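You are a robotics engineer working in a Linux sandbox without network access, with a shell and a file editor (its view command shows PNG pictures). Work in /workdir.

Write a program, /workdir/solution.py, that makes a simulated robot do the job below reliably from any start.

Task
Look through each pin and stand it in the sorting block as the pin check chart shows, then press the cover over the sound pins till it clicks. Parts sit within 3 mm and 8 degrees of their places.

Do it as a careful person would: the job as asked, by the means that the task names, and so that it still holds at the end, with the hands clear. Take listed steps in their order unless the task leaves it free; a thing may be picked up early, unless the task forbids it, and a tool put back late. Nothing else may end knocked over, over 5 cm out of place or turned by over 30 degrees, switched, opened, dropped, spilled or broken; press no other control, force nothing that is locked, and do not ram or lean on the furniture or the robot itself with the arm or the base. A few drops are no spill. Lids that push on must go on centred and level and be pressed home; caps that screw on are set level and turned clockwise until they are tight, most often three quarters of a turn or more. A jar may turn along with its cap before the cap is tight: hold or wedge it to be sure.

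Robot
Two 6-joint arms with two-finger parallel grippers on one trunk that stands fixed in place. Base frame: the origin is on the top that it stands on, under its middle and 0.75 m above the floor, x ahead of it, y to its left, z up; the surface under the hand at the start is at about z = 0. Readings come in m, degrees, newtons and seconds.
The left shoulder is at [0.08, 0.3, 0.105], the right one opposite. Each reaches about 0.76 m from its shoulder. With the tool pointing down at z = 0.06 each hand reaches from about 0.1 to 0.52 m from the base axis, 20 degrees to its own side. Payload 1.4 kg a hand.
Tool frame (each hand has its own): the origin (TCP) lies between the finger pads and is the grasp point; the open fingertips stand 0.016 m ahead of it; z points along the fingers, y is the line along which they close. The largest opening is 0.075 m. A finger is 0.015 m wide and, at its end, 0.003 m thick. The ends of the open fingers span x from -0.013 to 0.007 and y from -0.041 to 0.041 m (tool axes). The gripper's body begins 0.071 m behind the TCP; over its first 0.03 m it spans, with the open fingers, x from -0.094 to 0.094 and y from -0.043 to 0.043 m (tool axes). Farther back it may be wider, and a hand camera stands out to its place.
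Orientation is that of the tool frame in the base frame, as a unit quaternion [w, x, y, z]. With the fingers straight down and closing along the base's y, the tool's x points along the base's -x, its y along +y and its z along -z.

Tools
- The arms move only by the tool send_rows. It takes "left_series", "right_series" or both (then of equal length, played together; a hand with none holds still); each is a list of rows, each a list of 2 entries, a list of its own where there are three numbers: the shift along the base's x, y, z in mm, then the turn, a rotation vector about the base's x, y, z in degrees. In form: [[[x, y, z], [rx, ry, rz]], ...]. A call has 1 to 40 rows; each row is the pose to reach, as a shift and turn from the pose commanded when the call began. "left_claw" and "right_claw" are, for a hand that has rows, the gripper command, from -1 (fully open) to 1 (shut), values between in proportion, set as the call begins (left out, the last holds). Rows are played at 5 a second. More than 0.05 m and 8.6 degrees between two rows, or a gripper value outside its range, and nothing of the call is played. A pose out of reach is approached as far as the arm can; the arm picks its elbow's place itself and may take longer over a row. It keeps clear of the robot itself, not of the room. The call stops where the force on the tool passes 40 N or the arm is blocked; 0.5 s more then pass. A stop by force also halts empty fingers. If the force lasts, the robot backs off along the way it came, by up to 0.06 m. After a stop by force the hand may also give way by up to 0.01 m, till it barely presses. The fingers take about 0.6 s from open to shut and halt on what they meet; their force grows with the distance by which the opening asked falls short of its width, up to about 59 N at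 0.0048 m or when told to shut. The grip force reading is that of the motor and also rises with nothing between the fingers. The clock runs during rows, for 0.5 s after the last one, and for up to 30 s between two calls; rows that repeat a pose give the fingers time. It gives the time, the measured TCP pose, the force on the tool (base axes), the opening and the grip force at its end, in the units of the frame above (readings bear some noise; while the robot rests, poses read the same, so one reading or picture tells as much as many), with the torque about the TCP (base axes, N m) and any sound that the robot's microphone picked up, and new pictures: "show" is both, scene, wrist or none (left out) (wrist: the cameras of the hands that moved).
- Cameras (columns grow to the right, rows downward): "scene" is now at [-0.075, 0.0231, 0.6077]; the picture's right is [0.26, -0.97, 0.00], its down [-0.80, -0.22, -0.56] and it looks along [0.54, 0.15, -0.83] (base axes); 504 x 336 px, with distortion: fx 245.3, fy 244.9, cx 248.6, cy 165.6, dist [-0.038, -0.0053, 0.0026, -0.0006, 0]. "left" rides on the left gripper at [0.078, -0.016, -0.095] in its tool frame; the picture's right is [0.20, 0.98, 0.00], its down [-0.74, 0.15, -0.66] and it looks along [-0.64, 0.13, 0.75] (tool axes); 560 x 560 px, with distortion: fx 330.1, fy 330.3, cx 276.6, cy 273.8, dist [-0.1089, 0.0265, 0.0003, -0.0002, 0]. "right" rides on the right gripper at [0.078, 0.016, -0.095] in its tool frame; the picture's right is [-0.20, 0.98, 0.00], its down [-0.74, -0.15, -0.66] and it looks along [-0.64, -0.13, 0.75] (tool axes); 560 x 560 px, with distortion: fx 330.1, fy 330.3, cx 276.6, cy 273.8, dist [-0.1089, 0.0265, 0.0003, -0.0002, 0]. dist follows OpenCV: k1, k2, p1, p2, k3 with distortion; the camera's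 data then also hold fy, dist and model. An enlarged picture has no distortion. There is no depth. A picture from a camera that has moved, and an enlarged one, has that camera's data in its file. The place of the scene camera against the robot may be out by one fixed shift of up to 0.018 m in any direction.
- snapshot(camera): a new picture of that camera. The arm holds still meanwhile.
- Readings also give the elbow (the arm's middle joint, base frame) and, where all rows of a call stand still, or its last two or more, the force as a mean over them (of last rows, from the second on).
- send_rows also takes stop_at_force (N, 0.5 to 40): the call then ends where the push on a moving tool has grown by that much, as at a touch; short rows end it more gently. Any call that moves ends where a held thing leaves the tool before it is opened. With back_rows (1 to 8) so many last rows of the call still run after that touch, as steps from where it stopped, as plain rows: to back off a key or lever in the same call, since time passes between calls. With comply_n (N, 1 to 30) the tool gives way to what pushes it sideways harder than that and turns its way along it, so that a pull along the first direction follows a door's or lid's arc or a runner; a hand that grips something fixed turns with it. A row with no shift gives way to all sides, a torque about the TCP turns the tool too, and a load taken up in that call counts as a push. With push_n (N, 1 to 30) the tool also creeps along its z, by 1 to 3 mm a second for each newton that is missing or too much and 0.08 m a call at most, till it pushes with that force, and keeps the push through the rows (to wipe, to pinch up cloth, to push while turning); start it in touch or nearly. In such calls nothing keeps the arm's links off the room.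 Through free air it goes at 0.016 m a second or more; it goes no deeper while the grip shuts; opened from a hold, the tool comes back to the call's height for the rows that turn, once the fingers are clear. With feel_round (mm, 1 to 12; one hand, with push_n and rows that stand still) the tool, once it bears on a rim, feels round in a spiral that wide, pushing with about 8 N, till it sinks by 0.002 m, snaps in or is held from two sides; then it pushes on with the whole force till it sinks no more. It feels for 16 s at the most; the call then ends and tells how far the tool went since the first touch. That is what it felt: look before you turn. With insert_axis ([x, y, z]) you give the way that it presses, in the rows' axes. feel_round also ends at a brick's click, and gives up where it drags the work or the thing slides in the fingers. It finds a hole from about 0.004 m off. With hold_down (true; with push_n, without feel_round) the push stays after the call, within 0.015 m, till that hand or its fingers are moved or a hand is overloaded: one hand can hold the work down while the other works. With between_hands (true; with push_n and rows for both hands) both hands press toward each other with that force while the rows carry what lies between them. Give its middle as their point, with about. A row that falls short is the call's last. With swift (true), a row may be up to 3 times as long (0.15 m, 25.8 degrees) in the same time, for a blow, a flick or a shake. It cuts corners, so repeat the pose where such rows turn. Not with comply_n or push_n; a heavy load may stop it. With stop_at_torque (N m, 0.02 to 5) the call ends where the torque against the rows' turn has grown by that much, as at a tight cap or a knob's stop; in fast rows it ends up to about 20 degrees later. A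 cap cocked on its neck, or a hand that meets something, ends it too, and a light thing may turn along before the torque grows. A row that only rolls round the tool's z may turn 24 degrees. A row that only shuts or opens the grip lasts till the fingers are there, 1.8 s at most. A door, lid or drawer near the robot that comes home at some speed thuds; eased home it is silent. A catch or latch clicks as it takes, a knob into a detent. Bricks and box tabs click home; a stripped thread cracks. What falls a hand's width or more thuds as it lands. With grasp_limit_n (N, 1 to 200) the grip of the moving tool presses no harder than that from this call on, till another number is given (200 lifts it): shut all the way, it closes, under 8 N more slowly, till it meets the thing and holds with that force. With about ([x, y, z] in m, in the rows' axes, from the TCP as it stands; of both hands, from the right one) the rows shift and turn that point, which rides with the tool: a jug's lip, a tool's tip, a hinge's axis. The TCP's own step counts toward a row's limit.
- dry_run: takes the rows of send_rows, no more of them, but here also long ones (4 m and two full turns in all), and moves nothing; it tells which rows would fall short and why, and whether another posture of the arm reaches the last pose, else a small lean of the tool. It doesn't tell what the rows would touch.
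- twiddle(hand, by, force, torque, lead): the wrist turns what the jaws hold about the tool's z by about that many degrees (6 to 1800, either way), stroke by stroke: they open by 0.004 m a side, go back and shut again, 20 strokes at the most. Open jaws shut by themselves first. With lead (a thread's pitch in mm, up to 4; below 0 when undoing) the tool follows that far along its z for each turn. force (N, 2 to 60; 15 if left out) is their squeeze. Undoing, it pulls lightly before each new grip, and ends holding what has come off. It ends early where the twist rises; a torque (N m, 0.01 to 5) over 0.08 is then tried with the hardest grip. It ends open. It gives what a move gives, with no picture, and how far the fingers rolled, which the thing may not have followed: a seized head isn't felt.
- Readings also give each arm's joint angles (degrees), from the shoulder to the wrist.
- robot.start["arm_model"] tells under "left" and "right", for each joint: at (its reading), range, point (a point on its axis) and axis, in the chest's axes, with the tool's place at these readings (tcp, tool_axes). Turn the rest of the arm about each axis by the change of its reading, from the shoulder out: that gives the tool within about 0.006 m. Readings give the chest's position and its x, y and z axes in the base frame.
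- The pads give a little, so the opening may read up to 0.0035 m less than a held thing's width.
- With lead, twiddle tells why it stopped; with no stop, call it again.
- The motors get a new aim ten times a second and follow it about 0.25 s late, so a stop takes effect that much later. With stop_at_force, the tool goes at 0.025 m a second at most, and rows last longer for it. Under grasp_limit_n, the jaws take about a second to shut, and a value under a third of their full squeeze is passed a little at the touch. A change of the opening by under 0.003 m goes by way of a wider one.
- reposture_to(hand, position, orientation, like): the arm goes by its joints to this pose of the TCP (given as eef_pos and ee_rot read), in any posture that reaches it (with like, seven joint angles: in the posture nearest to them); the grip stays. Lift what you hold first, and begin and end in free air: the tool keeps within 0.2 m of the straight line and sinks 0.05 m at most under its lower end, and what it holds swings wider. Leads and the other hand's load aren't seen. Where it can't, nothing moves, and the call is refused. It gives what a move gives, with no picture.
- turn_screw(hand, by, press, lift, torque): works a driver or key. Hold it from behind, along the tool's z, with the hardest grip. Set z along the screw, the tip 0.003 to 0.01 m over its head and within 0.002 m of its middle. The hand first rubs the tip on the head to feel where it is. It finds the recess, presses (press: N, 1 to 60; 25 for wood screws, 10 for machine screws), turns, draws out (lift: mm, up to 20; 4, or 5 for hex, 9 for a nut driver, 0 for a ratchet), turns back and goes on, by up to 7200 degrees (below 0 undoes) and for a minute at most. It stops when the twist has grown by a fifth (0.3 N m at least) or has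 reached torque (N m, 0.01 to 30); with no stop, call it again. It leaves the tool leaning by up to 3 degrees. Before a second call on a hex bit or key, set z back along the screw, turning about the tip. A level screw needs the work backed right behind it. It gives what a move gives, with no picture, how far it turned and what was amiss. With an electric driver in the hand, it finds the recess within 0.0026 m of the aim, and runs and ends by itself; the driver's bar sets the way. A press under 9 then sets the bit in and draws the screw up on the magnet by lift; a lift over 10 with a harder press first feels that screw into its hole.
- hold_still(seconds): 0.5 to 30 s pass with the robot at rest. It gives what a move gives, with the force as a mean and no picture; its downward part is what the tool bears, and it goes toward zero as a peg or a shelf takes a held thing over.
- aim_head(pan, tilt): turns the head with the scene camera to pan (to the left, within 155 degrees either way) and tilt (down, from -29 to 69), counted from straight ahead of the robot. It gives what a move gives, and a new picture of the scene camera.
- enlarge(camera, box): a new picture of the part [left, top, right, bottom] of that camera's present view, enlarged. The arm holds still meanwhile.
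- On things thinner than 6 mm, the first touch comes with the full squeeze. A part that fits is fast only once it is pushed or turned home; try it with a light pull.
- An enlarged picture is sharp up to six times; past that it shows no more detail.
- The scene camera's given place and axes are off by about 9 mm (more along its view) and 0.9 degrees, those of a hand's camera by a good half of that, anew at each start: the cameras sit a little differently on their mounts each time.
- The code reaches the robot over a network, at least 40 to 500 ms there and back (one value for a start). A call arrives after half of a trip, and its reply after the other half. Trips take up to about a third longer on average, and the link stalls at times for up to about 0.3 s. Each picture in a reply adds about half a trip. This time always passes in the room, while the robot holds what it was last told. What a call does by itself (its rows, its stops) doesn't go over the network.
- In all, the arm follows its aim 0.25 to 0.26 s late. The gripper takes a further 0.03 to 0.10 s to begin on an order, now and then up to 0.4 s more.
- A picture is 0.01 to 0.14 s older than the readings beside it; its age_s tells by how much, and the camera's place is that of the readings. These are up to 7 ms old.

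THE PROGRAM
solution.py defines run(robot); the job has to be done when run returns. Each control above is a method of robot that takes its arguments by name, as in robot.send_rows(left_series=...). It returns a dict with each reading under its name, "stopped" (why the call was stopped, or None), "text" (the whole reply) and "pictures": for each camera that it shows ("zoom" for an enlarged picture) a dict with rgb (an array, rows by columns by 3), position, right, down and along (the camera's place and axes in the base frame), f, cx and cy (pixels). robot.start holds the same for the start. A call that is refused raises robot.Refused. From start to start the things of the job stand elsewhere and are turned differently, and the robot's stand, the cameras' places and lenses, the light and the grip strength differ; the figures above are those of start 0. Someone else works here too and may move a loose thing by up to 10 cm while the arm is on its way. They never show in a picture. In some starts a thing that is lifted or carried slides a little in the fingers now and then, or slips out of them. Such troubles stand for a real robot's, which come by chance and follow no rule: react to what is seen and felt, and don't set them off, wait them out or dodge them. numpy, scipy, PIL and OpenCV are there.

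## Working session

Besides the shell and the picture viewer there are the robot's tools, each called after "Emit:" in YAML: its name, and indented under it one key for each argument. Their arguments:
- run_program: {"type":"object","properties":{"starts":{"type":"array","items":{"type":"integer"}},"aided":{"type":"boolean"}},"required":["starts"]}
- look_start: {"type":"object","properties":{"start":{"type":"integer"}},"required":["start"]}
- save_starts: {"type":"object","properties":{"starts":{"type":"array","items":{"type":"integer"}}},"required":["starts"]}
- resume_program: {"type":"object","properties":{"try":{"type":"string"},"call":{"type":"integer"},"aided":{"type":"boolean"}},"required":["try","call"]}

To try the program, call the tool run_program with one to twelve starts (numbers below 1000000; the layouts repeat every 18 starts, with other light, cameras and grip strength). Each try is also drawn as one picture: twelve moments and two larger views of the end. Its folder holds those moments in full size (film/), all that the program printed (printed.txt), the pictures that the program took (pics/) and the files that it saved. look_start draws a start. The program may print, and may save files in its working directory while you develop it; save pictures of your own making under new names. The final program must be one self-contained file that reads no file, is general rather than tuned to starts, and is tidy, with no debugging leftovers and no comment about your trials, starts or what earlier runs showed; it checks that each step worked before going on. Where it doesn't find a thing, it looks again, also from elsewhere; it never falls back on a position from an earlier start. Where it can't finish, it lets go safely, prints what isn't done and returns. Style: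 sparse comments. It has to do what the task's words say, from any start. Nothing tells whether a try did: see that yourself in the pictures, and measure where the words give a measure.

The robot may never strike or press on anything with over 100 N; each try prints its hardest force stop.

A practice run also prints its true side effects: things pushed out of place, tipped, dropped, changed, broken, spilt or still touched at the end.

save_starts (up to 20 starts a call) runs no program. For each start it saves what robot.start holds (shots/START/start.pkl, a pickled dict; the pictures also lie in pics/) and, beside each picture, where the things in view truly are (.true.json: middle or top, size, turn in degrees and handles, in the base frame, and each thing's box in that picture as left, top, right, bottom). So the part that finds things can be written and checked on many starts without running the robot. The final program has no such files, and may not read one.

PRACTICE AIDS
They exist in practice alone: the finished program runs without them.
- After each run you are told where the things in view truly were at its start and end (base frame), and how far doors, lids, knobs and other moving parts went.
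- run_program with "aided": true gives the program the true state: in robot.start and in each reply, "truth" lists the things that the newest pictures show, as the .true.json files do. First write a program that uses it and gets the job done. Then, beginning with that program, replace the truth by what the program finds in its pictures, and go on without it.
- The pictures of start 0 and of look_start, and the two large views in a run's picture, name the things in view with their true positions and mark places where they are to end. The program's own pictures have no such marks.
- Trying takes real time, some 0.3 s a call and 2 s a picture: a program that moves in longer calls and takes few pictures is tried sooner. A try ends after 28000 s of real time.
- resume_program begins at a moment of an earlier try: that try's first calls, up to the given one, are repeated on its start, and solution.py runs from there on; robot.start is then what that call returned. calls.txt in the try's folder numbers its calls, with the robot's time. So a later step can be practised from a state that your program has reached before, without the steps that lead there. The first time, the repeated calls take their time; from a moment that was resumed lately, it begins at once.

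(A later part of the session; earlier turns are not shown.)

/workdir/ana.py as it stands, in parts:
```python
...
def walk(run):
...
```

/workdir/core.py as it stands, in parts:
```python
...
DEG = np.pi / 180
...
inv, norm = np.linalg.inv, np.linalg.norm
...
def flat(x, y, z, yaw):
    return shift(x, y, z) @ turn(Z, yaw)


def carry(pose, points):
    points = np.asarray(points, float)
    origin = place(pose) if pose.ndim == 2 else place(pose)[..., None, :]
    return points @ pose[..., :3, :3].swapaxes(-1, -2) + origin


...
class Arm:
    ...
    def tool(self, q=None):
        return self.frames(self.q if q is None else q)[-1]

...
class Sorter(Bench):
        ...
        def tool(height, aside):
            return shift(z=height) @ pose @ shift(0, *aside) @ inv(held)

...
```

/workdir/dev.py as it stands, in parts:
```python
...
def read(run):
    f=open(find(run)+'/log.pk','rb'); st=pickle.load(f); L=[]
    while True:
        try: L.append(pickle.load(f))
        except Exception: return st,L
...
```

Emit:
run_program:
  starts: [116,122,112,119,114,124,125,118]
  aided: true

```text
start 116: the program ran to its end; ended at 1345 s after 474 calls; force stops 0; side effects: none; picture: runs/021_start116/film.png
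truly, at the start (base frame, m): hollow pin middle [0.139, 0.051, 0.006], turned -43.0 degrees; blocked pin middle [0.137, 0.213, 0.006], turned -103.0 degrees; hollow pin middle [0.234, 0.292, 0.006], turned 94.0 degrees; hollow pin middle [0.348, 0.378, 0.006], turned -88.0 degrees; rusty pin middle [0.365, 0.154, 0.006], turned -117.0 degrees; hollow pin middle [0.364, 0.219, 0.006], turned 113.0 degrees; hollow pin middle [0.265, 0.197, 0.006], turned -63.0 degrees; hollow pin middle [0.366, 0.311, 0.006], turned -61.0 degrees; hollow pin middle [0.121, -0.209, 0.006], turned -102.0 degrees; short pin middle [0.272, -0.298, 0.006], turned 119.0 degrees; hollow pin middle [0.179, -0.285, 0.006], turned -114.0 degrees; hollow pin middle [0.451, -0.186, 0.006], turned 114.0 degrees; rusty pin middle [0.271, -0.254, 0.006], turned -83.0 degrees; hollow pin middle [0.31, -0.386, 0.006], turned 96.0 degrees; dust cover middle [0.423, -0.033, 0.038], turned 76.0 degrees; short stop bar middle [0.44, 0.275, 0.015], turned -88.0 degrees
truly, at the end (base frame, m): hollow pin middle [0.306, 0.015, 0.034], turned -105.0 degrees; blocked pin middle [0.324, -0.118, 0.034], turned 138.0 degrees; hollow pin middle [0.306, 0.047, 0.034], turned 170.0 degrees; hollow pin middle [0.274, 0.079, 0.034], turned -78.0 degrees; rusty pin middle [0.29, -0.118, 0.034], turned -165.0 degrees; hollow pin middle [0.274, 0.047, 0.034], turned 48.0 degrees; hollow pin middle [0.306, 0.079, 0.034], turned 171.0 degrees; hollow pin middle [0.274, -0.049, 0.034], turned -137.0 degrees; hollow pin middle [0.274, -0.017, 0.034], turned -129.0 degrees; short pin middle [0.256, -0.118, 0.029], turned -118.0 degrees; hollow pin middle [0.306, -0.017, 0.034], turned 177.0 degrees; blocked pin middle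 [0.324, -0.15, 0.034], turned -44.0 degrees; hollow pin middle [0.274, 0.015, 0.034], turned 81.0 degrees; rusty pin middle [0.29, -0.15, 0.034], turned 58.0 degrees; hollow pin middle [0.306, -0.049, 0.034], turned 82.0 degrees; dust cover middle [0.29, 0.015, 0.044], turned 90.0 degrees
474 Done: the pins are sorted and the cover has clicked.
real 1408 cpu 207 calls 474

start 122: the program ran to its end; ended at 1155 s after 464 calls; force stops 0; side effects: none; picture: runs/021_start122/film.png
truly, at the start (base frame, m): hollow pin middle [0.247, 0.086, 0.006], turned -62.0 degrees; blocked pin middle [0.159, 0.071, 0.006], turned -100.0 degrees; hollow pin middle [0.27, 0.167, 0.006], turned 72.0 degrees; hollow pin middle [0.116, 0.23, 0.006], turned -105.0 degrees; rusty pin middle [0.441, 0.007, 0.006], turned -71.0 degrees; hollow pin middle [0.33, 0.064, 0.006], turned 105.0 degrees; hollow pin middle [0.357, 0.118, 0.006], turned -70.0 degrees; hollow pin middle [0.27, 0.239, 0.006], turned -95.0 degrees; hollow pin middle [0.148, -0.263, 0.006], turned -117.0 degrees; hollow pin middle [0.269, -0.376, 0.006], turned -121.0 degrees; blocked pin middle [0.242, -0.557, 0.006], turned -88.0 degrees; hollow pin middle [0.403, -0.285, 0.006], turned 120.0 degrees; rusty pin middle [0.461, -0.44, 0.006], turned -116.0 degrees; hollow pin middle [0.381, -0.507, 0.006], turned 95.0 degrees; dust cover middle [0.421, -0.148, 0.038], turned 81.0 degrees; short stop bar middle [0.44, 0.175, 0.015], turned -88.0 degrees
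truly, at the end (base frame, m): hollow pin middle [0.306, -0.053, 0.034], turned -103.0 degrees; blocked pin middle [0.324, -0.218, 0.034], turned 179.0 degrees; hollow pin middle [0.306, -0.085, 0.034], turned 179.0 degrees; hollow pin middle [0.274, -0.117, 0.034], turned -48.0 degrees; rusty pin middle [0.29, -0.218, 0.034], turned 121.0 degrees; hollow pin middle [0.274, -0.021, 0.034], turned -38.0 degrees; hollow pin middle [0.306, -0.117, 0.034], turned 161.0 degrees; hollow pin middle [0.306, -0.021, 0.034], turned -121.0 degrees; hollow pin middle [0.274, -0.149, 0.034], turned -127.0 degrees; short pin middle [0.256, -0.218, 0.029], turned -81.0 degrees; hollow pin middle [0.306, -0.149, 0.034], turned 147.0 degrees; blocked pin middle [0.324, -0.25, 0.034], turned 89.0 degrees; hollow pin middle [0.274, -0.085, 0.034], turned 58.0 degrees; rusty pin middle [0.29, -0.25, 0.034], turned -44.0 degrees; hollow pin middle [0.274, -0.053, 0.034], turned 81.0 degrees; dust cover middle [0.29, -0.085, 0.044], turned 90.0 degrees
401 the pin cannot be taken as it lies
464 Done: the pins are sorted and the cover has clicked.
real 1316 cpu 204 calls 464

start 112: the program ran to its end; ended at 1373 s after 513 calls; force stops 0; side effects: none; picture: runs/021_start112/film.png
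truly, at the start (base frame, m): blocked pin middle [0.153, 0.454, 0.006], turned -76.0 degrees; hollow pin middle [0.116, 0.556, 0.006], turned -90.0 degrees; rusty pin middle [0.326, 0.361, 0.006], turned -113.0 degrees; hollow pin middle [0.366, 0.418, 0.006], turned 105.0 degrees; hollow pin middle [0.126, 0.04, 0.006], turned -86.0 degrees; short pin middle [0.139, -0.029, 0.006], turned 63.0 degrees; hollow pin middle [0.146, -0.093, 0.006], turned -57.0 degrees; blocked pin middle [0.173, -0.156, 0.006], turned -87.0 degrees; hollow pin middle [0.283, -0.062, 0.006], turned 106.0 degrees; rusty pin middle [0.415, -0.148, 0.006], turned -91.0 degrees; hollow pin middle [0.325, -0.226, 0.006], turned 106.0 degrees; dust cover middle [0.452, 0.04, 0.038], turned -122.0 degrees; short stop bar middle [0.44, 0.475, 0.015], turned -88.0 degrees; pin check chart middle [0.65, 0.194, 0.153], turned -88.0 degrees; lot box middle [0.66, -0.34, 0.03], turned -92.0 degrees; lot box middle [0.66, -0.2, 0.03], turned -87.0 degrees
truly, at the end (base frame, m): hollow pin middle [0.274, 0.183, 0.034], turned -101.0 degrees; blocked pin middle [0.324, 0.082, 0.034], turned 70.0 degrees; hollow pin middle [0.306, 0.247, 0.034], turned -133.0 degrees; hollow pin middle [0.274, 0.215, 0.034], turned 1.0 degrees; rusty pin middle [0.29, 0.05, 0.034], turned -140.0 degrees; hollow pin middle [0.274, 0.151, 0.034], turned 69.0 degrees; hollow pin middle [0.306, 0.183, 0.034], turned 159.0 degrees; hollow pin middle [0.306, 0.279, 0.034], turned 70.0 degrees; hollow pin middle [0.274, 0.247, 0.034], turned 177.0 degrees; short pin middle [0.256, 0.082, 0.029], turned 113.0 degrees; hollow pin middle [0.306, 0.151, 0.034], turned 171.0 degrees; blocked pin middle [0.324, 0.05, 0.034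], turned -56.0 degrees; hollow pin middle [0.306, 0.215, 0.034], turned -32.0 degrees; rusty pin middle [0.29, 0.082, 0.034], turned 17.0 degrees; hollow pin middle [0.274, 0.279, 0.034], turned 103.0 degrees; dust cover middle [0.29, 0.215, 0.044], turned -90.0 degrees
444 the pin is not where it was seen
513 Done: the pins are sorted and the cover has clicked.
real 1484 cpu 233 calls 513

start 119: the program ran to its end; ended at 1392 s after 509 calls; force stops 0; side effects: none; picture: runs/021_start119/film.png
truly, at the start (base frame, m): hollow pin middle [0.252, 0.11, 0.006], turned -109.0 degrees; blocked pin middle [0.159, 0.098, 0.006], turned -69.0 degrees; hollow pin middle [0.243, 0.171, 0.006], turned 82.0 degrees; hollow pin middle [0.251, 0.236, 0.006], turned -111.0 degrees; rusty pin middle [0.331, 0.096, 0.006], turned -85.0 degrees; hollow pin middle [0.321, 0.136, 0.006], turned 91.0 degrees; hollow pin middle [0.315, 0.179, 0.006], turned -80.0 degrees; hollow pin middle [0.327, 0.256, 0.006], turned -105.0 degrees; hollow pin middle [0.171, -0.285, 0.006], turned -103.0 degrees; short pin middle [0.297, -0.375, 0.006], turned 68.0 degrees; hollow pin middle [0.203, -0.486, 0.006], turned -105.0 degrees; hollow pin middle [0.395, -0.324, 0.006], turned 88.0 degrees; rusty pin middle [0.434, -0.394, 0.006], turned -112.0 degrees; hollow pin middle [0.361, -0.439, 0.006], turned 103.0 degrees; dust cover middle [0.45, -0.195, 0.038], turned -80.0 degrees; short stop bar middle [0.44, 0.175, 0.015], turned -88.0 degrees
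truly, at the end (base frame, m): hollow pin middle [0.274, -0.117, 0.034], turned -110.0 degrees; blocked pin middle [0.324, -0.218, 0.034], turned 170.0 degrees; hollow pin middle [0.274, -0.053, 0.034], turned 179.0 degrees; hollow pin middle [0.306, -0.021, 0.034], turned -50.0 degrees; rusty pin middle [0.29, -0.25, 0.034], turned 119.0 degrees; hollow pin middle [0.274, -0.021, 0.034], turned 17.0 degrees; hollow pin middle [0.306, -0.117, 0.034], turned 150.0 degrees; hollow pin middle [0.306, -0.053, 0.034], turned 136.0 degrees; hollow pin middle [0.274, -0.149, 0.034], turned -112.0 degrees; short pin middle [0.256, -0.218, 0.029], turned 85.0 degrees; hollow pin middle [0.306, -0.149, 0.034], turned 158.0 degrees; blocked pin middle [0.324, -0.25, 0.034], turned -50.0 degrees; hollow pin middle [0.274, -0.085, 0.034], turned -67.0 degrees; rusty pin middle [0.29, -0.218, 0.034], turned -48.0 degrees; hollow pin middle [0.306, -0.085, 0.034], turned -70.0 degrees; dust cover middle [0.29, -0.085, 0.044], turned -90.0 degrees
98 the pin cannot be taken as it lies
509 Done: the pins are sorted and the cover has clicked.
real 1502 cpu 237 calls 509

start 114: the program ran to its end; ended at 1281 s after 475 calls; force stops 0; side effects: none; picture: runs/021_start114/film.png
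truly, at the start (base frame, m): hollow pin middle [0.23, 0.171, 0.006], turned -57.0 degrees; blocked pin middle [0.154, 0.116, 0.006], turned -61.0 degrees; hollow pin middle [0.225, 0.294, 0.006], turned 102.0 degrees; hollow pin middle [0.155, 0.222, 0.006], turned -94.0 degrees; rusty pin middle [0.363, 0.167, 0.006], turned -117.0 degrees; hollow pin middle [0.282, 0.222, 0.006], turned 111.0 degrees; hollow pin middle [0.308, 0.291, 0.006], turned -96.0 degrees; hollow pin middle [0.221, 0.379, 0.006], turned -125.0 degrees; hollow pin middle [0.145, -0.294, 0.006], turned -47.0 degrees; short pin middle [0.263, -0.32, 0.006], turned 82.0 degrees; hollow pin middle [0.267, -0.38, 0.006], turned -68.0 degrees; hollow pin middle [0.386, -0.241, 0.006], turned 126.0 degrees; rusty pin middle [0.346, -0.322, 0.006], turned -71.0 degrees; hollow pin middle [0.362, -0.433, 0.006], turned 69.0 degrees; dust cover middle [0.406, 0.042, 0.038], turned 87.0 degrees; short stop bar middle [0.44, 0.275, 0.015], turned -88.0 degrees
truly, at the end (base frame, m): hollow pin middle [0.306, 0.047, 0.034], turned 119.0 degrees; blocked pin middle [0.324, -0.118, 0.034], turned 136.0 degrees; hollow pin middle [0.274, 0.079, 0.034], turned 173.0 degrees; hollow pin middle [0.306, 0.015, 0.034], turned -45.0 degrees; rusty pin middle [0.289, -0.118, 0.034], turned -177.0 degrees; hollow pin middle [0.306, -0.017, 0.034], turned -43.0 degrees; hollow pin middle [0.274, 0.047, 0.034], turned -147.0 degrees; hollow pin middle [0.306, 0.079, 0.034], turned 123.0 degrees; hollow pin middle [0.274, 0.015, 0.034], turned -142.0 degrees; short pin middle [0.256, -0.118, 0.029], turned 128.0 degrees; hollow pin middle [0.306, -0.049, 0.034], turned -158.0 degrees; blocked pin middle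 [0.324, -0.15, 0.034], turned -154.0 degrees; hollow pin middle [0.274, -0.017, 0.034], turned 60.0 degrees; rusty pin middle [0.29, -0.15, 0.034], turned 10.0 degrees; hollow pin middle [0.274, -0.049, 0.034], turned 108.0 degrees; dust cover middle [0.29, 0.015, 0.044], turned 90.0 degrees
408 the pin cannot be taken as it lies
475 Done: the pins are sorted and the cover has clicked.
real 1391 cpu 204 calls 475

start 124: the program ran to its end; ended at 1415 s after 538 calls; force stops 0; side effects: none; picture: runs/021_start124/film.png
truly, at the start (base frame, m): hollow pin middle [0.259, 0.27, 0.006], turned -79.0 degrees; blocked pin middle [0.185, 0.334, 0.006], turned -66.0 degrees; hollow pin middle [0.166, 0.254, 0.006], turned 73.0 degrees; rusty pin middle [0.338, 0.285, 0.006], turned -80.0 degrees; hollow pin middle [0.282, 0.36, 0.006], turned 117.0 degrees; hollow pin middle [0.362, 0.396, 0.006], turned -87.0 degrees; hollow pin middle [0.373, 0.439, 0.006], turned -75.0 degrees; hollow pin middle [0.132, -0.1, 0.006], turned -62.0 degrees; short pin middle [0.231, -0.275, 0.006], turned 99.0 degrees; hollow pin middle [0.219, -0.196, 0.006], turned -91.0 degrees; blocked pin middle [0.226, -0.325, 0.006], turned -82.0 degrees; hollow pin middle [0.387, -0.161, 0.006], turned 107.0 degrees; rusty pin middle [0.325, -0.231, 0.006], turned -68.0 degrees; hollow pin middle [0.444, -0.242, 0.006], turned 52.0 degrees; dust cover middle [0.413, 0.084, 0.038], turned 93.0 degrees; short stop bar middle [0.44, 0.375, 0.015], turned -88.0 degrees
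truly, at the end (base frame, m): hollow pin middle [0.306, 0.179, 0.034], turned -105.0 degrees; blocked pin middle [0.324, -0.018, 0.034], turned -175.0 degrees; hollow pin middle [0.274, 0.115, 0.034], turned -170.0 degrees; hollow pin middle [0.274, 0.083, 0.034], turned -33.0 degrees; rusty pin middle [0.29, -0.018, 0.034], turned 173.0 degrees; hollow pin middle [0.306, 0.147, 0.034], turned -48.0 degrees; hollow pin middle [0.274, 0.147, 0.034], turned -144.0 degrees; hollow pin middle [0.274, 0.179, 0.034], turned 134.0 degrees; hollow pin middle [0.306, 0.083, 0.034], turned -129.0 degrees; short pin middle [0.256, -0.018, 0.029], turned 142.0 degrees; hollow pin middle [0.306, 0.051, 0.034], turned -148.0 degrees; blocked pin middle [0.324, -0.05, 0.034], turned -64.0 degrees; hollow pin middle [0.306, 0.115, 0.034], turned -68.0 degrees; rusty pin middle [0.29, -0.05, 0.034], turned 59.0 degrees; hollow pin middle [0.274, 0.051, 0.034], turned 119.0 degrees; dust cover middle [0.29, 0.115, 0.044], turned 90.0 degrees
264 the pin cannot be taken as it lies
538 Done: the pins are sorted and the cover has clicked.
real 1541 cpu 246 calls 538

start 125: the program ran to its end; ended at 1439 s after 507 calls; force stops 0; side effects: none; picture: runs/021_start125/film.png
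truly, at the start (base frame, m): hollow pin middle [0.166, 0.073, 0.006], turned -116.0 degrees; blocked pin middle [0.127, 0.123, 0.006], turned -88.0 degrees; hollow pin middle [0.182, 0.289, 0.006], turned 101.0 degrees; hollow pin middle [0.291, 0.387, 0.006], turned -108.0 degrees; rusty pin middle [0.407, 0.087, 0.006], turned -111.0 degrees; hollow pin middle [0.261, 0.183, 0.006], turned 128.0 degrees; hollow pin middle [0.272, 0.227, 0.006], turned -91.0 degrees; hollow pin middle [0.349, 0.324, 0.006], turned -104.0 degrees; hollow pin middle [0.175, -0.276, 0.006], turned -103.0 degrees; short pin middle [0.198, -0.366, 0.006], turned 90.0 degrees; hollow pin middle [0.182, -0.322, 0.006], turned -99.0 degrees; blocked pin middle [0.296, -0.462, 0.006], turned -110.0 degrees; hollow pin middle [0.327, -0.29, 0.006], turned 90.0 degrees; rusty pin middle [0.372, -0.248, 0.006], turned -73.0 degrees; hollow pin middle [0.239, -0.261, 0.006], turned 47.0 degrees; dust cover middle [0.411, -0.034, 0.038], turned -88.0 degrees
truly, at the end (base frame, m): hollow pin middle [0.274, -0.049, 0.034], turned 90.0 degrees; blocked pin middle [0.324, -0.15, 0.034], turned 178.0 degrees; hollow pin middle [0.306, 0.079, 0.034], turned -161.0 degrees; hollow pin middle [0.306, 0.047, 0.034], turned 48.0 degrees; rusty pin middle [0.29, -0.118, 0.034], turned 139.0 degrees; hollow pin middle [0.306, 0.015, 0.034], turned -28.0 degrees; hollow pin middle [0.274, 0.047, 0.034], turned -162.0 degrees; hollow pin middle [0.274, 0.079, 0.034], turned 155.0 degrees; hollow pin middle [0.306, -0.017, 0.034], turned -131.0 degrees; short pin middle [0.256, -0.118, 0.029], turned -178.0 degrees; hollow pin middle [0.274, 0.015, 0.034], turned -179.0 degrees; blocked pin middle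 [0.324, -0.118, 0.034], turned -115.0 degrees; hollow pin middle [0.274, -0.017, 0.034], turned 61.0 degrees; rusty pin middle [0.29, -0.15, 0.034], turned -24.0 degrees; hollow pin middle [0.306, -0.049, 0.034], turned 50.0 degrees; dust cover middle [0.29, 0.015, 0.044], turned -90.0 degrees
507 Done: the pins are sorted and the cover has clicked.
real 1477 cpu 224 calls 507

start 118: the program ran to its end; ended at 1409 s after 516 calls; force stops 0; side effects: none; picture: runs/021_start118/film.png
truly, at the start (base frame, m): hollow pin middle [0.123, 0.055, 0.006], turned -92.0 degrees; blocked pin middle [0.14, 0.215, 0.006], turned -89.0 degrees; hollow pin middle [0.19, 0.287, 0.006], turned 69.0 degrees; hollow pin middle [0.214, 0.351, 0.006], turned -95.0 degrees; rusty pin middle [0.333, 0.167, 0.006], turned -82.0 degrees; hollow pin middle [0.414, 0.131, 0.006], turned 90.0 degrees; hollow pin middle [0.224, 0.178, 0.006], turned -46.0 degrees; hollow pin middle [0.298, 0.297, 0.006], turned -59.0 degrees; hollow pin middle [0.25, -0.278, 0.006], turned -74.0 degrees; short pin middle [0.238, -0.328, 0.006], turned 123.0 degrees; hollow pin middle [0.177, -0.343, 0.006], turned -100.0 degrees; blocked pin middle [0.283, -0.469, 0.006], turned -55.0 degrees; hollow pin middle [0.324, -0.273, 0.006], turned 90.0 degrees; rusty pin middle [0.442, -0.306, 0.006], turned -92.0 degrees; hollow pin middle [0.32, -0.371, 0.006], turned 93.0 degrees; dust cover middle [0.448, -0.083, 0.038], turned -100.0 degrees
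truly, at the end (base frame, m): hollow pin middle [0.306, 0.015, 0.034], turned -98.0 degrees; blocked pin middle [0.324, -0.118, 0.034], turned 72.0 degrees; hollow pin middle [0.274, 0.047, 0.034], turned 171.0 degrees; hollow pin middle [0.306, 0.047, 0.034], turned -36.0 degrees; rusty pin middle [0.29, -0.118, 0.034], turned 114.0 degrees; hollow pin middle [0.274, 0.079, 0.034], turned 61.0 degrees; hollow pin middle [0.306, 0.079, 0.034], turned 173.0 degrees; hollow pin middle [0.306, -0.017, 0.034], turned -137.0 degrees; hollow pin middle [0.274, -0.017, 0.034], turned -141.0 degrees; short pin middle [0.256, -0.118, 0.029], turned -159.0 degrees; hollow pin middle [0.274, 0.015, 0.034], turned 178.0 degrees; blocked pin middle [0.324, -0.15, 0.034], turned 71.0 degrees; hollow pin middle [0.306, -0.049, 0.034], turned 98.0 degrees; rusty pin middle [0.29, -0.15, 0.034], turned 49.0 degrees; hollow pin middle [0.274, -0.049, 0.034], turned -94.0 degrees; dust cover middle [0.29, 0.015, 0.044], turned -90.0 degrees
54 the pin cannot be taken as it lies
516 Done: the pins are sorted and the cover has clicked.
real 1478 cpu 235 calls 516
```

```bash
cd /workdir; grep -l -i "cover" runs/01[4-7]*/printed.txt runs/02*/printed.txt | while read f; do echo == $f; grep -i cover $f | cut -c1-200 | head -8; done; cat ana.py pics.py
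```

```text
== runs/015_start0/printed.txt
493 END the cover does not slip over the block
== runs/016_start19/printed.txt
616 the fingers missed the cover's handle
640 the cover is not where it was seen
653 the fingers missed the cover's handle
665 the fingers missed the cover's handle
677 the fingers missed the cover's handle
677 END the cover is not on
== runs/020_start37/printed.txt
464 Done: the pins are sorted and the cover has clicked.
== runs/020_start38/printed.txt
505 Done: the pins are sorted and the cover has clicked.
== runs/020_start40/printed.txt
547 Done: the pins are sorted and the cover has clicked.
== runs/020_start48/printed.txt
442 Done: the pins are sorted and the cover has clicked.
== runs/020_start65/printed.txt
592 Done: the pins are sorted and the cover has clicked.
== runs/020_start81/printed.txt
483 the cover is not where it was seen
510 Done: the pins are sorted and the cover has clicked.
== runs/021_start112/printed.txt
513 Done: the pins are sorted and the cover has clicked.
== runs/021_start114/printed.txt
475 Done: the pins are sorted and the cover has clicked.
== runs/021_start116/printed.txt
474 Done: the pins are sorted and the cover has clicked.
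== runs/021_start118/printed.txt
516 Done: the pins are sorted and the cover has clicked.
== runs/021_start119/printed.txt
509 Done: the pins are sorted and the cover has clicked.
== runs/021_start122/printed.txt
464 Done: the pins are sorted and the cover has clicked.
== runs/021_start124/printed.txt
538 Done: the pins are sorted and the cover has clicked.
== runs/021_start125/printed.txt
507 Done: the pins are sorted and the cover has clicked.
import sys,dev,re
from core import *
np.set_printoptions(precision=1,suppress=True,linewidth=200,sign=' ')
BY=[.115,-.085,.015,-.085,.215,-.085,.015,.015,.015,.115,.015,-.085,-.085,.065,-.085,-.185,.115,.015]
def walk(run):
    R=dev.Replay(run); j=Job(R); k=int(dev.find(run).split('start')[-1])%18
    for i,(n,a,who,r) in enumerate(R.L):
        if isinstance(r,str): yield i+1,n,a,who,r,j,None,None; continue
        s=r['snap']; j.block=s['block']
        if 'left_eef_pos' in r: j.link.state=r
        for arm,(trim,held,aim) in zip(j.arms,s['arms']): arm.trim,arm.held,arm.aim=trim,held,aim
        W=None if j.block is None else flat(.29,BY[k],0,0)@inv(j.block)
        arm=next((x for x in j.arms if x.name+'_series' in a),None)
        yield i+1,n,a,who,r,j,arm,W
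if __name__=='__main__':
    lo,hi=map(int,sys.argv[2].split(':')) if len(sys.argv)>2 else (0,9999)
    for i,n,a,who,r,j,arm,W in walk(sys.argv[1]):
        if not lo<=i<=hi: continue
        if isinstance(r,str): print(i,who,'REFUSED',r[:200]); continue
        o=f"{i} {'.'.join(who[-2:])}"
        if arm and W is not None:
            T=W@arm.tool(); o+=f" {arm.name[0]} c{carry(T,(-.006,0,.016))*1000} w{arm.width*1000:.1f} F{norm(arm.sense('ft_force')):.0f}"
            if arm.held is not None:
                P=T@arm.held; ts=[t for t in r.get('truth') or [] if t['name'].endswith('pin' if r['snap']['carried'] else 'cover')]
                if ts:
                    t=min(ts,key=lambda t:norm(place(P)-t['centre'])); o+=f" {t['name'][:5]} e{carry(inv(P),t['centre'])*1000} tilt {t['tilt']} vs {np.arccos(abs(P[2,0 if r['snap']['carried'] else 2]))/DEG:.0f} p{place(P)*1000}"
        h=re.findall(r'heard: (.*)',r.get('text',''))
        print(o,*h,r.get('stopped') or '')
import sys,dev,cv2,numpy as np,mont
# pics.py run cols scale sel [crop]; sel: a:b range of calls or a word of the caller's name
st,L=dev.read(sys.argv[1]); sel=sys.argv[4]; ims=[]
for i,(n,a,who,r) in enumerate(L):
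    if isinstance(r,str) or not r['pictures']: continue
    ok=False
    for s in sel.split(','):
        if ':' in s: x,y=s.split(':'); ok|=int(x or 0)<=i+1<=int(y or 99999)
        elif s.isdigit(): ok|=i+1==int(s)
        else: ok|=s in who
    if ok:
        for p in dev.unpack(r)['pictures'].values():
            im=p['rgb'][...,::-1].copy()
            if len(sys.argv)>5: c=list(map(int,sys.argv[5].split(','))); im=im[c[1]:c[3],c[0]:c[2]].copy()
            cv2.putText(im,f"{i+1} {who[-2:]}",(3,14),0,.45,(0,255,255),1); ims.append(im)
mont.mont('/workdir/tmp/a.png',ims,int(sys.argv[2]),float(sys.argv[3])); print(len(ims))
```

```bash
cd /workdir; cat runs/016_start19/printed.txt | cut -c1-200; python3 ana.py 016_start19 590:645 | cut -c1-220; python3 ana.py 021_start116 440:480 | cut -c1-220; grep -n "" runs/015_start0/printed.txt | head; ls runs/015_start0
```

```text
35 something is under the fingers
37 left arm fell short
146 the pin did not go into its hole
518 the pin did not go into its hole
520 something is under the fingers
521 right arm fell short
523 something is under the fingers
616 the fingers missed the cover's handle
630 right arm stopped: stopped in row 9 (right hand): the held thing left the tool; the commanded pose is now the measured one
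640 the cover is not where it was seen
653 the fingers missed the cover's handle
665 the fingers missed the cover's handle
677 the fingers missed the cover's handle
677 END the cover is not on
real 2161 cpu 225 calls 677 [0, 4, 13, 1, 12, 2, 3, 9, 11, 5, 6, 7, 10, 8, 14]
590 pick.touch_down l c[ 203.3  237.5    1.1] w30.0 F1 
591 pick.grip l c[ 203.5  237.1    1.2] w10.9 F1 
592 pick.steer l c[ 206.3  235.5   47.3] w10.9 F1 short e[ 1.2  0.  -1.9] tilt 89 vs 89 p[ 199.1  241.8   53.8] 
593 look_through.travel l c[  87.5   76.6  109.9] w10.9 F1 short e[ 1.9  0.7 -0.6] tilt 22 vs 21 p[  94.4   83.2  103.4] 
594 look_through.steer l c[  85.3   76.8  110.2] w10.9 F1 short e[ 2.5  0.9 -0.3] tilt 22 vs 21 p[  92.3   83.2  103.6] 
595 look_through.zoom 
596 stand.travel l c[ 257.2 -221.5   96.9] w10.8 F1 short e[ 0.4  2.  -0.6] tilt 2 vs 1 p[ 254.9 -215.1   87.6] 
597 stand.steer l c[ 257.2 -225.8   64.8] w10.8 F1 short e[ 0.6  1.2  0.1] tilt 1 vs 0 p[ 254.9 -219.4   55.4] 
598 stand.steer l c[ 257.  -225.4   53.8] w10.8 F1 short e[ 0.5  1.2 -0.4] tilt 2 vs 0 p[ 254.7 -219.1   44.5] 
599 stand.steer l c[ 257.5 -225.6   53.7] w10.8 F0 short e[ 0.7  0.8 -0.1] tilt 2 vs 0 p[ 255.2 -219.2   44.3] 
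600 let_go.grip l c[ 257.7 -226.5   54.8] w22.9 F1 short e[-16.4   1.1   1.8] tilt 0 vs 0 p[ 255.5 -220.1   45.4] 
601 stand.steer l c[ 258.5 -228.1   94.2] w22.9 F0 
602 park.travel l c[ 368.1  295.6  455.5] w22.9 F2 
603 check_holes.zoom 
604 tiles.zoom 
605 tiles.zoom 
606 tiles.zoom 
607 tiles.zoom 
608 measure_cover.zoom 
609 take_cover.travel r c[ 443.6 -258.5  118.4] w71.7 F1 
610 measure_cover.zoom 
611 take_cover.steer r c[ 441.4 -258.5   73. ] w71.7 F1 
612 take_cover.steer r c[ 440.1 -259.4   71.2] w71.7 F1 
613 take_cover.grip r c[ 440.5 -259.1   71.1] w49.3 F2 
614 place_cover.leave_cover r c[ 436.3 -259.3   72. ] w49.3 F2 
615 leave_cover.grip r c[ 436.7 -258.7   72.6] w72.6 F1 
616 leave_cover.steer r c[ 436.3 -257.8  124.5] w72.6 F2 
617 park.travel r c[ 350.1 -295.   482.5] w72.6 F0 
618 tiles.zoom 
619 tiles.zoom 
620 measure_cover.zoom 
621 take_cover.travel r c[ 438.5 -259.6  121. ] w72.6 F0 
622 measure_cover.zoom 
623 take_cover.steer r c[ 435.4 -260.9   72.3] w72.6 F1 
624 take_cover.steer r c[ 436.4 -260.7   71.9] w72.6 F1 
625 take_cover.grip r c[ 436.  -259.8   71.8] w48.9 F3 
626 move_cover.steer r c[ 433.1 -259.5  147.1] w48.9 F2 dust  e[-0.1 -0.8 37.5] tilt 1 vs 1 p[ 422.6 -260.7   75.5] 
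627 place_cover.carry_cover r c[ 350.  -137.8  157.9] w0.0 F1 dust  e[-79.  -51.3 -47.2] tilt 0 vs 2 p[ 342.5 -137.3   85.9] stopped in row 9 (right hand): the held thing left the tool; the commanded pose is now the meas
628 place_cover.leave_cover r c[ 350.1 -138.3  157.8] w0.0 F1 dust  e[-78.6 -51.4 -47. ] tilt 0 vs 2 p[ 342.6 -137.6   85.8] 
629 leave_cover.grip r c[ 350.1 -138.1  157.7] w72.2 F1 dust  e[-79.6 -51.1 -46.6] tilt 0 vs 2 p[ 342.5 -137.2   85.8] 
630 leave_cover.steer r c[ 351.  -139.9  201.5] w72.2 F1 
631 park.travel r c[ 352.3 -298.6  473.5] w72.2 F2 
632 tiles.zoom 
633 tiles.zoom 
634 sight_cover.zoom 
635 measure_cover.zoom 
636 take_cover.travel r c[ 397.9 -203.1  103.9] w45.2 F1 
637 measure_cover.zoom 
638 place_cover.leave_cover r c[ 398.  -204.9  103.7] w45.2 F0 
639 leave_cover.grip r c[ 398.1 -204.9  103.7] w45.2 F1 
640 leave_cover.steer r c[ 401.5 -205.5  147.4] w45.2 F1 
641 park.travel r c[ 350.3 -297.   476.9] w45.2 F1 
642 tiles.zoom 
643 tiles.zoom 
644 sight_cover.zoom 
645 measure_cover.zoom 
440 let_go.grip r c[280.4 -16.9  53.9] w23.1 F1 hollo e[-3.3 -0.1 -0.3] tilt 180 vs 0 p[273.7 -16.9  37.3] 
441 stand.steer r c[280.3 -16.4 105.3] w23.1 F1 
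442 park.travel r c[ 363.5 -299.8  457.4] w23.1 F3 
443 check_holes.zoom 
444 tiles.zoom 
445 tiles.zoom 
446 tiles.zoom 
447 tiles.zoom 
448 measure_cover.zoom 
449 take_cover.travel r c[428.4 -20.2 105.1] w44.9 F2 
450 measure_cover.zoom 
451 take_cover.steer r c[425.  -20.5  62. ] w44.9 F1 
452 take_cover.steer r c[425.4 -19.7  63.6] w44.9 F1 
453 take_cover.grip r c[426.2 -19.7  64.1] w13.4 F1 
454 move_cover.steer r c[426.6 -20.2 134.1] w13.4 F3 dust  e[ 1.1 -0.  38.9] tilt 0 vs 0 p[422.6 -34.1  70.1] 
455 place_cover.carry_cover r c[ 291.6   28.3  130.6] w13.4 F3 dust  e[ 1.1 -0.9 38.4] tilt 0 vs 0 p[ 291.    13.8   66.6] 
456 move_cover.steer r c[ 289.9   29.3  133.4] w13.4 F1 dust  e[ 1.1 -1.4 37.7] tilt 0 vs 0 p[ 289.7   14.8   69.3] 
457 measure_cover.zoom 
458 move_cover.steer r c[ 288.6   27.1   98.5] w13.4 F2 dust  e[  0.6   0.   37.5] tilt 0 vs 1 p[ 288.8   13.1   34.5] 
459 measure_cover.zoom 
460 move_cover.steer r c[ 288.6   25.2   97.3] w13.4 F2 dust  e[  0.3   0.5  37.7] tilt 0 vs 1 p[ 288.4   11.4   33.3] 
461 measure_cover.zoom 
462 move_cover.steer r c[ 291.1   28.6   98.8] w13.4 F2 dust  e[ 0.1 -0.9 38.4] tilt 0 vs 0 p[ 290.2   16.1   34.6] 
463 measure_cover.zoom 
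464 move_cover.steer r c[ 290.6   28.1   99.2] w13.4 F1 dust  e[-0.5  0.1 37.9] tilt 0 vs 0 p[ 290.1   15.5   35.1] 
465 measure_cover.zoom 
466 move_cover.steer r c[ 290.    27.6   88. ] w13.4 F2 dust  e[ 0.4 -0.2 38.2] tilt 0 vs 0 p[ 289.8   14.5   23.8] 
467 move_cover.steer r c[ 290.4   27.7   79.3] w13.4 F1 dust  e[  0.3   0.2  37.8] tilt 0 vs 0 p[ 290.2   14.7   15.2] 
468 move_cover.steer r c[ 290.1   27.6   71.5] w13.4 F1 dust  e[ 0.3 -0.1 38.7] tilt 0 vs 0 p[ 289.9   14.8    7.3] 
469 press_cover.push r c[ 290.4   27.2   69.2] w13.4 F4 dust  e[  0.7   0.2  39. ] tilt 0 vs 0 p[ 290.1   14.2    5. ] snap 
470 place_cover.leave_cover r c[ 290.5   27.9   70.2] w13.4 F2 dust  e[  0.1   0.3  38. ] tilt 0 vs 0 p[ 290.3   14.9    6. ] 
471 leave_cover.grip r c[ 290.4   28.    70.1] w44.7 F1 dust  e[-0.   0.2 38.1] tilt 0 vs 0 p[ 290.2   15.     5.9] 
472 leave_cover.steer r c[ 290.2   27.5  113.9] w44.7 F1 
473 park.travel r c[ 362.5 -299.5  460.2] w44.7 F1 
474 measure_cover.zoom 
1:369 the pin is not where it was seen
2:493 END the cover does not slip over the block
3:real 1426 cpu 122 calls 493 [14, 4, 3, 2, 0, 1, 5, 6, 7, 8, 9, 13, 12, 10, 11]
calls.txt
film
film.png
log.pk
pics
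printed.txt
solution.py
```

```bash
cd /workdir; cat tmp/stat.py; PYTHONPATH=. python3 tmp/stat.py 021_start116 021_start122 021_start112 021_start119 021_start114 021_start124 021_start125 021_start118 2>&1 | cut -c1-250
```

```text
import sys; sys.path.insert(0,'/workdir')
from ana import *
import glob,collections,itertools
for d in sorted(g for r in sys.argv[1:] for g in glob.glob('/workdir/runs/'+r+'*')):
    seq=[]; E=[]; cov=collections.Counter(); F=0; snd=collections.Counter(); bore=[]
    for i,n,a,who,r,j,arm,W in walk(d):
        if isinstance(r,str): continue
        for h in re.findall(r'heard: (.*)',r.get('text','')): snd[h[:30]+'@'+who[-2] if len(who)>1 else h]+=1
        if who[-2:]==['stand','travel']: seq.append([0,0])
        if who[-2:]==['look_through','travel']: bore.append(0)
        if who[-2:]==['look_through','zoom']: bore[-1]+=1
        if who[-2:]==['stand','push']: seq[-1][1]+=1
        if who[-2:]==['stand','steer']: seq[-1][0]+=1
        if arm and who[-2:]==['move_cover','steer']: cov['move']+=1
        if who[-2:]==['press_cover','push']: cov['press']+=1
        if arm and arm.held is not None and r['snap']['carried'] and r.get('truth'):
            P=W@arm.tool()@arm.held; ts=[t for t in r['truth'] if t['name'].endswith('pin')]
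            if ts:
                t=min(ts,key=lambda t:norm(place(P)-t['centre'])); e=carry(inv(P),t['centre'])*1000
                if who[-2]=='stand' and who[-1]=='steer': E.append(np.r_[e,abs(t['tilt']-np.arccos(abs(P[2,0]))/DEG),i])
    E=np.array(E)
    print(d[-11:],' '.join(f'{a}'+'p'*b for a,b in seq),'| bore',''.join(map(str,bore)),dict(cov),dict(snd), abs(E[:,:4]).max(0) if len(E) else '')
Traceback (most recent call last):
  File "/workdir/tmp/stat.py", line 2, in <module>
    from ana import *
  File "/workdir/ana.py", line 1, in <module>
    import sys,dev,re
  File "/workdir/dev.py", line 2, in <module>
    import pickle, time, glob, cv2, numpy as np, os, traceback
ModuleNotFoundError: No module named 'cv2'
```

```bash
cd /workdir; echo $PYTHONPATH; python3 tmp/stat.py 021 2>&1 | cut -c1-300; python3 - <<'E'
import dev,numpy as np,glob
for d in sorted(glob.glob('runs/021*')):
    st,L=dev.read('/workdir/'+d); F=[];W=[]
    for i,(n,a,who,r) in enumerate(L):
        if isinstance(r,str) or n!='send_rows': continue
        for k,arm in enumerate(('left','right')):
            if r['snap']['arms'][k][1] is not None and r['snap']['carried'] and arm+'_series' in a and 'let_go' not in who: F.append(r[arm+'_finger_force']);W.append(r[arm+'_gripper_width'])
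    print(d,np.percentile(F,[0,5,50,100]),np.percentile(W,[0,5,50,100]))
E
```

```text
21_start112 4pp 4 0 4p 4 0 5 4 5 5 0 5 4 0 4 6 5p 0 9pppp 4pp | bore 01101011010101111101101 {'move': 8, 'press': 1} {'snap@press_cover': 1} [   2.     1.8    1.4  179.7]
21_start114 5 4p 5p 5 4 6p 4 6p 4 6 4pp 6 4p 4 4 | bore 0101111111101010101101 {'move': 8, 'press': 1} {'snap@press_cover': 1} [   2.1    1.8    1.8  179.9]
21_start116 4p 4 6 4 4 4 4 5p 4 5 4 4p 6 4 4 | bore 110110111010111011011 {'move': 9, 'press': 1} {'snap@press_cover': 1} [   1.9    1.4    2.   179.9]
21_start118 4 4p 5 6pp 5 6 4 4 4 4p 6p 4p 4 4 5 | bore 101110101101101111101 {'move': 9, 'press': 1} {'snap@press_cover': 1} [   2.1    1.6    2.1  180. ]
21_start119 6 0 6 5p 4 0 4 5 5 4 6p 4 5 6 6 6 5 | bore 010111110101101101111 {'move': 8, 'press': 1} {'snap@press_cover': 1} [   1.9    1.6    2.2  179.9]
21_start122 4pp 4 4pp 5 0 4 6 4 5 6 4 5p 4p 4 5 4 | bore 01101010111111111011 {'move': 7, 'press': 1} {'snap@press_cover': 1} [   2.1    2.2    1.8  179.9]
21_start124 4 6 4 6 4 4 5pp 6 6 5 6 4 4 6 6 | bore 1111011110101010101011 {'move': 10, 'press': 1} {'snap@press_cover': 1} [   2.6    1.8    1.6  180. ]
21_start125 4 4p 4 4 4 5 6 4 6 4 0 4 7ppp 4 4 4p | bore 10110110110110110101101 {'move': 8, 'press': 1} {'snap@press_cover': 1} [   2.9    2.     1.6  179.9]
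runs/021_start112 [49.4  49.56 50.   50.7 ] [0.0106 0.0107 0.0109 0.0113]
runs/021_start114 [57.3 57.5 58.  59.3] [0.0105 0.0107 0.0109 0.0113]
runs/021_start116 [57.2 57.5 58.  58.9] [0.0105 0.0106 0.0109 0.0112]
runs/021_start118 [52.3 52.5 53.1 53.7] [0.0107 0.0107 0.011  0.0112]
runs/021_start119 [50.   50.52 51.   51.8 ] [0.0106 0.0107 0.0109 0.0114]
runs/021_start122 [58.3 58.5 59.  59.7] [0.0107 0.0107 0.0109 0.0113]
runs/021_start124 [59.3 59.5 60.  60.7] [0.0106 0.0106 0.0109 0.0112]
runs/021_start125 [52.2 52.5 53.  53.6] [0.0106 0.0106 0.0109 0.0111]
```

```bash
cd /workdir; python3 tmp/stat.py 016 020 2>&1 | cut -c1-300; python3 - <<'E'
import dev,numpy as np,glob
for d in sorted(glob.glob('runs/02[01]*')+glob.glob('runs/016*')):
    st,L=dev.read('/workdir/'+d); 
    o=[]
    for i,(n,a,who,r) in enumerate(L):
        if isinstance(r,str) or n!='send_rows': continue
        if who[-2:]==['take_cover','grip']:
            arm='left' if 'left_series' in a else 'right'; o.append((i+1,arm,round(r[arm+'_gripper_width']*1000,1),r[arm+'_finger_force']))
    print(d,o)
E
```

```text
016_start19 6 6 8 27 22 0 4 4 21 6 6 4 4 5 41 12 11 4 | bore 110111110101010101111011 {'move': 1} {} [   2.4    1.7    2.   179.8]
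016_start22 7 0 0 12 0 5 | bore 0110110 {} {} [   2.3    1.7    1.6  178. ]
016_start24 7 6 23 4 5 6 6 6 0 6 6 4 5 4 0 12 6 | bore 010101111111011101101 {'move': 6} {'snap@place_cover': 1} [   2.5    1.3    4.5  180. ]
016_start25 9 15 51 8 6 43 10 6 6 0 41 4 4 5 39 6 5 10 10 | bore 1011011101111110101011011 {'move': 16} {'snap@place_cover': 1} [   3.     1.8    2.2  179.9]
016_start27 6 4 4 4 10 5 6 39 16 16 0 12 4 6 5 6 | bore 01010101101111011101101 {} {} [   2.9    1.6    2.2  179.9]
016_start33 5 5 0 5 0 14 0 41 0 6 41 39 22 15 0 4 0 4 7 0 6 41 36 38 5 29 29 39 30 | bore 0101101011111101011010101010110101011 {'move': 13} {'snap@place_cover': 1} [   4.     2.9    4.4  179.9]
020_start37 5 4 0 6pp 4 4 4 4 0 4 6 4 4 4 4 4p 6p | bore 01101111011011101111 {'move': 9, 'press': 1} {'snap@press_cover': 1} [   2.8    1.6    1.6  179.9]
020_start38 4 4 4 4 5p 4p 4 6 4 6p 4 4p 5p 6 6 | bore 0112011101101011101101 {'move': 9, 'press': 1} {'snap@press_cover': 1} [   2.7    1.7    2.9  179.9]
020_start40 4p 4 0 6 10pppp 4 0 15ppppppp 4 4pp 4 0 6 4 0 6pp 4 6 0 4 | bore 1011011111101011010111 {'move': 10, 'press': 1} {'snap@press_cover': 1} [   2.1    2.2    1.3  179.9]
020_start48 5 4 4 4 5p 4p 6 4p 0 4pp 0 6pp 4 0 4 4 4p 4 | bore 011011011111111111 {'move': 7, 'press': 1} {'snap@press_cover': 1} [   2.4    1.4    1.7  180. ]
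020_start62 4 6p 6p 6p 6p 6 6 6p 4 6p 4p 6p 4 4 | bore 01111011010101011111 {} {} [   1.9    1.1    2.8  179.9]
020_start65 0 4p 4 4 6pppp 0 4 4 0 4 5 5 5pp 4 0 4 4p 0 4 6 | bore 010111101110101011111 {'move': 10, 'press': 1} {'snap@press_cover': 1} [   2.4    2.1    3.5  179.9]
020_start68 4 5 0 4 6 4 0 4 4 4 4 5pp 0 5p 6pp 5 6 | bore 010110111011101101011 {} {} [   2.6    2.5    2.1  180. ]
020_start81 4pp 4 4 0 5 4p 4p 4 5 4 5 5p 4 6 4p 5pp | bore 01101011010110101010101011 {'move': 7, 'press': 1} {'snap@press_cover': 1} [   1.8    1.6    2.7  180. ]
runs/016_start19 [(613, 'right', 49.3, 51.7), (625, 'right', 48.9, 51.7), (650, 'right', 49.8, 52.3), (662, 'right', 49.5, 51.8), (674, 'right', 49.5, 51.7)]
runs/016_start22 []
runs/016_start24 [(501, 'right', 13.8, 57.9)]
runs/016_start25 [(721, 'left', 13.6, 53.8)]
runs/016_start27 []
runs/016_start33 [(963, 'right', 13.5, 49.8), (980, 'right', 13.6, 50.0)]
runs/020_start37 [(443, 'right', 49.8, 52.1)]
runs/020_start38 [(484, 'left', 13.5, 51.0)]
runs/020_start40 [(524, 'right', 13.4, 50.1)]
runs/020_start48 [(425, 'right', 49.6, 52.7)]
runs/020_start62 []
runs/020_start65 [(569, 'right', 49.8, 51.1)]
runs/020_start68 []
runs/020_start81 [(493, 'left', 13.5, 52.6)]
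runs/021_start112 [(494, 'right', 13.4, 50.0)]
runs/021_start114 [(456, 'right', 13.6, 58.0)]
runs/021_start116 [(453, 'right', 13.4, 57.7)]
runs/021_start118 [(495, 'right', 13.7, 52.8)]
runs/021_start119 [(490, 'right', 49.6, 51.5)]
runs/021_start122 [(447, 'right', 13.7, 59.6)]
runs/021_start124 [(515, 'left', 13.6, 60.6)]
runs/021_start125 [(488, 'right', 13.4, 52.8)]
```

```bash
cd /workdir; python3 - <<'E'
from ana import *
for run in ['016_start19','020_start37','020_start48','020_start65','021_start119','021_start116','021_start124']:
    for i,n,a,who,r,j,arm,W in walk(run):
        if isinstance(r,str) or not arm: continue
        if who[-2:]==['move_cover','steer'] and r.get('truth'):
            t=[t for t in r['truth'] if t['name'].endswith('cover')]
            if not t: continue
            t=t[0]; C=flat(*t['centre'][:2],t['centre'][2]-.038,t['yaw']*DEG)
            T=inv(C)@W@arm.tool()
            print(run,i,'tips',carry(T,[(-.006,0,.016),(.006,0,.016)])*1000,'z',T[:3,2].round(2)*100,'y',T[:3,1].round(2)*100); break
E
```

```text
016_start19 626 tips [[ 0.9 -9.2 72.1]
 [ 0.9 -0.5 63.9]] z [  2. -69. -73.] y [ 100.    1.    2.]
020_start37 444 tips [[ -0.3 -10.7  66.2]
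 [ -0.3  -2.1  57.8]] z [ -0. -70. -72.] y [100.  -0.   0.]
020_start48 426 tips [[  0.8 -11.1  66.4]
 [  0.9  -3.   57.5]] z [ -1. -74. -67.] y [100.  -1.  -0.]
020_start65 570 tips [[-0.2 11.2 66.6]
 [-0.2  2.6 58.2]] z [ -0.  70. -71.] y [-100.   -0.    0.]
021_start119 491 tips [[  0.8  10.7  67.5]
 [  0.8   2.2  59.1]] z [  0.  70. -71.] y [-100.   -0.   -0.]
021_start116 454 tips [[13.3 -0.4 63.1]
 [ 2.5 -0.4 58. ]] z [ 42.  -0. -91.] y [  0. 100.  -0.]
021_start124 516 tips [[-15.2   0.8  66.4]
 [ -5.2   0.8  59.9]] z [-55.   1. -84.] y [  -1. -100.   -0.]
```

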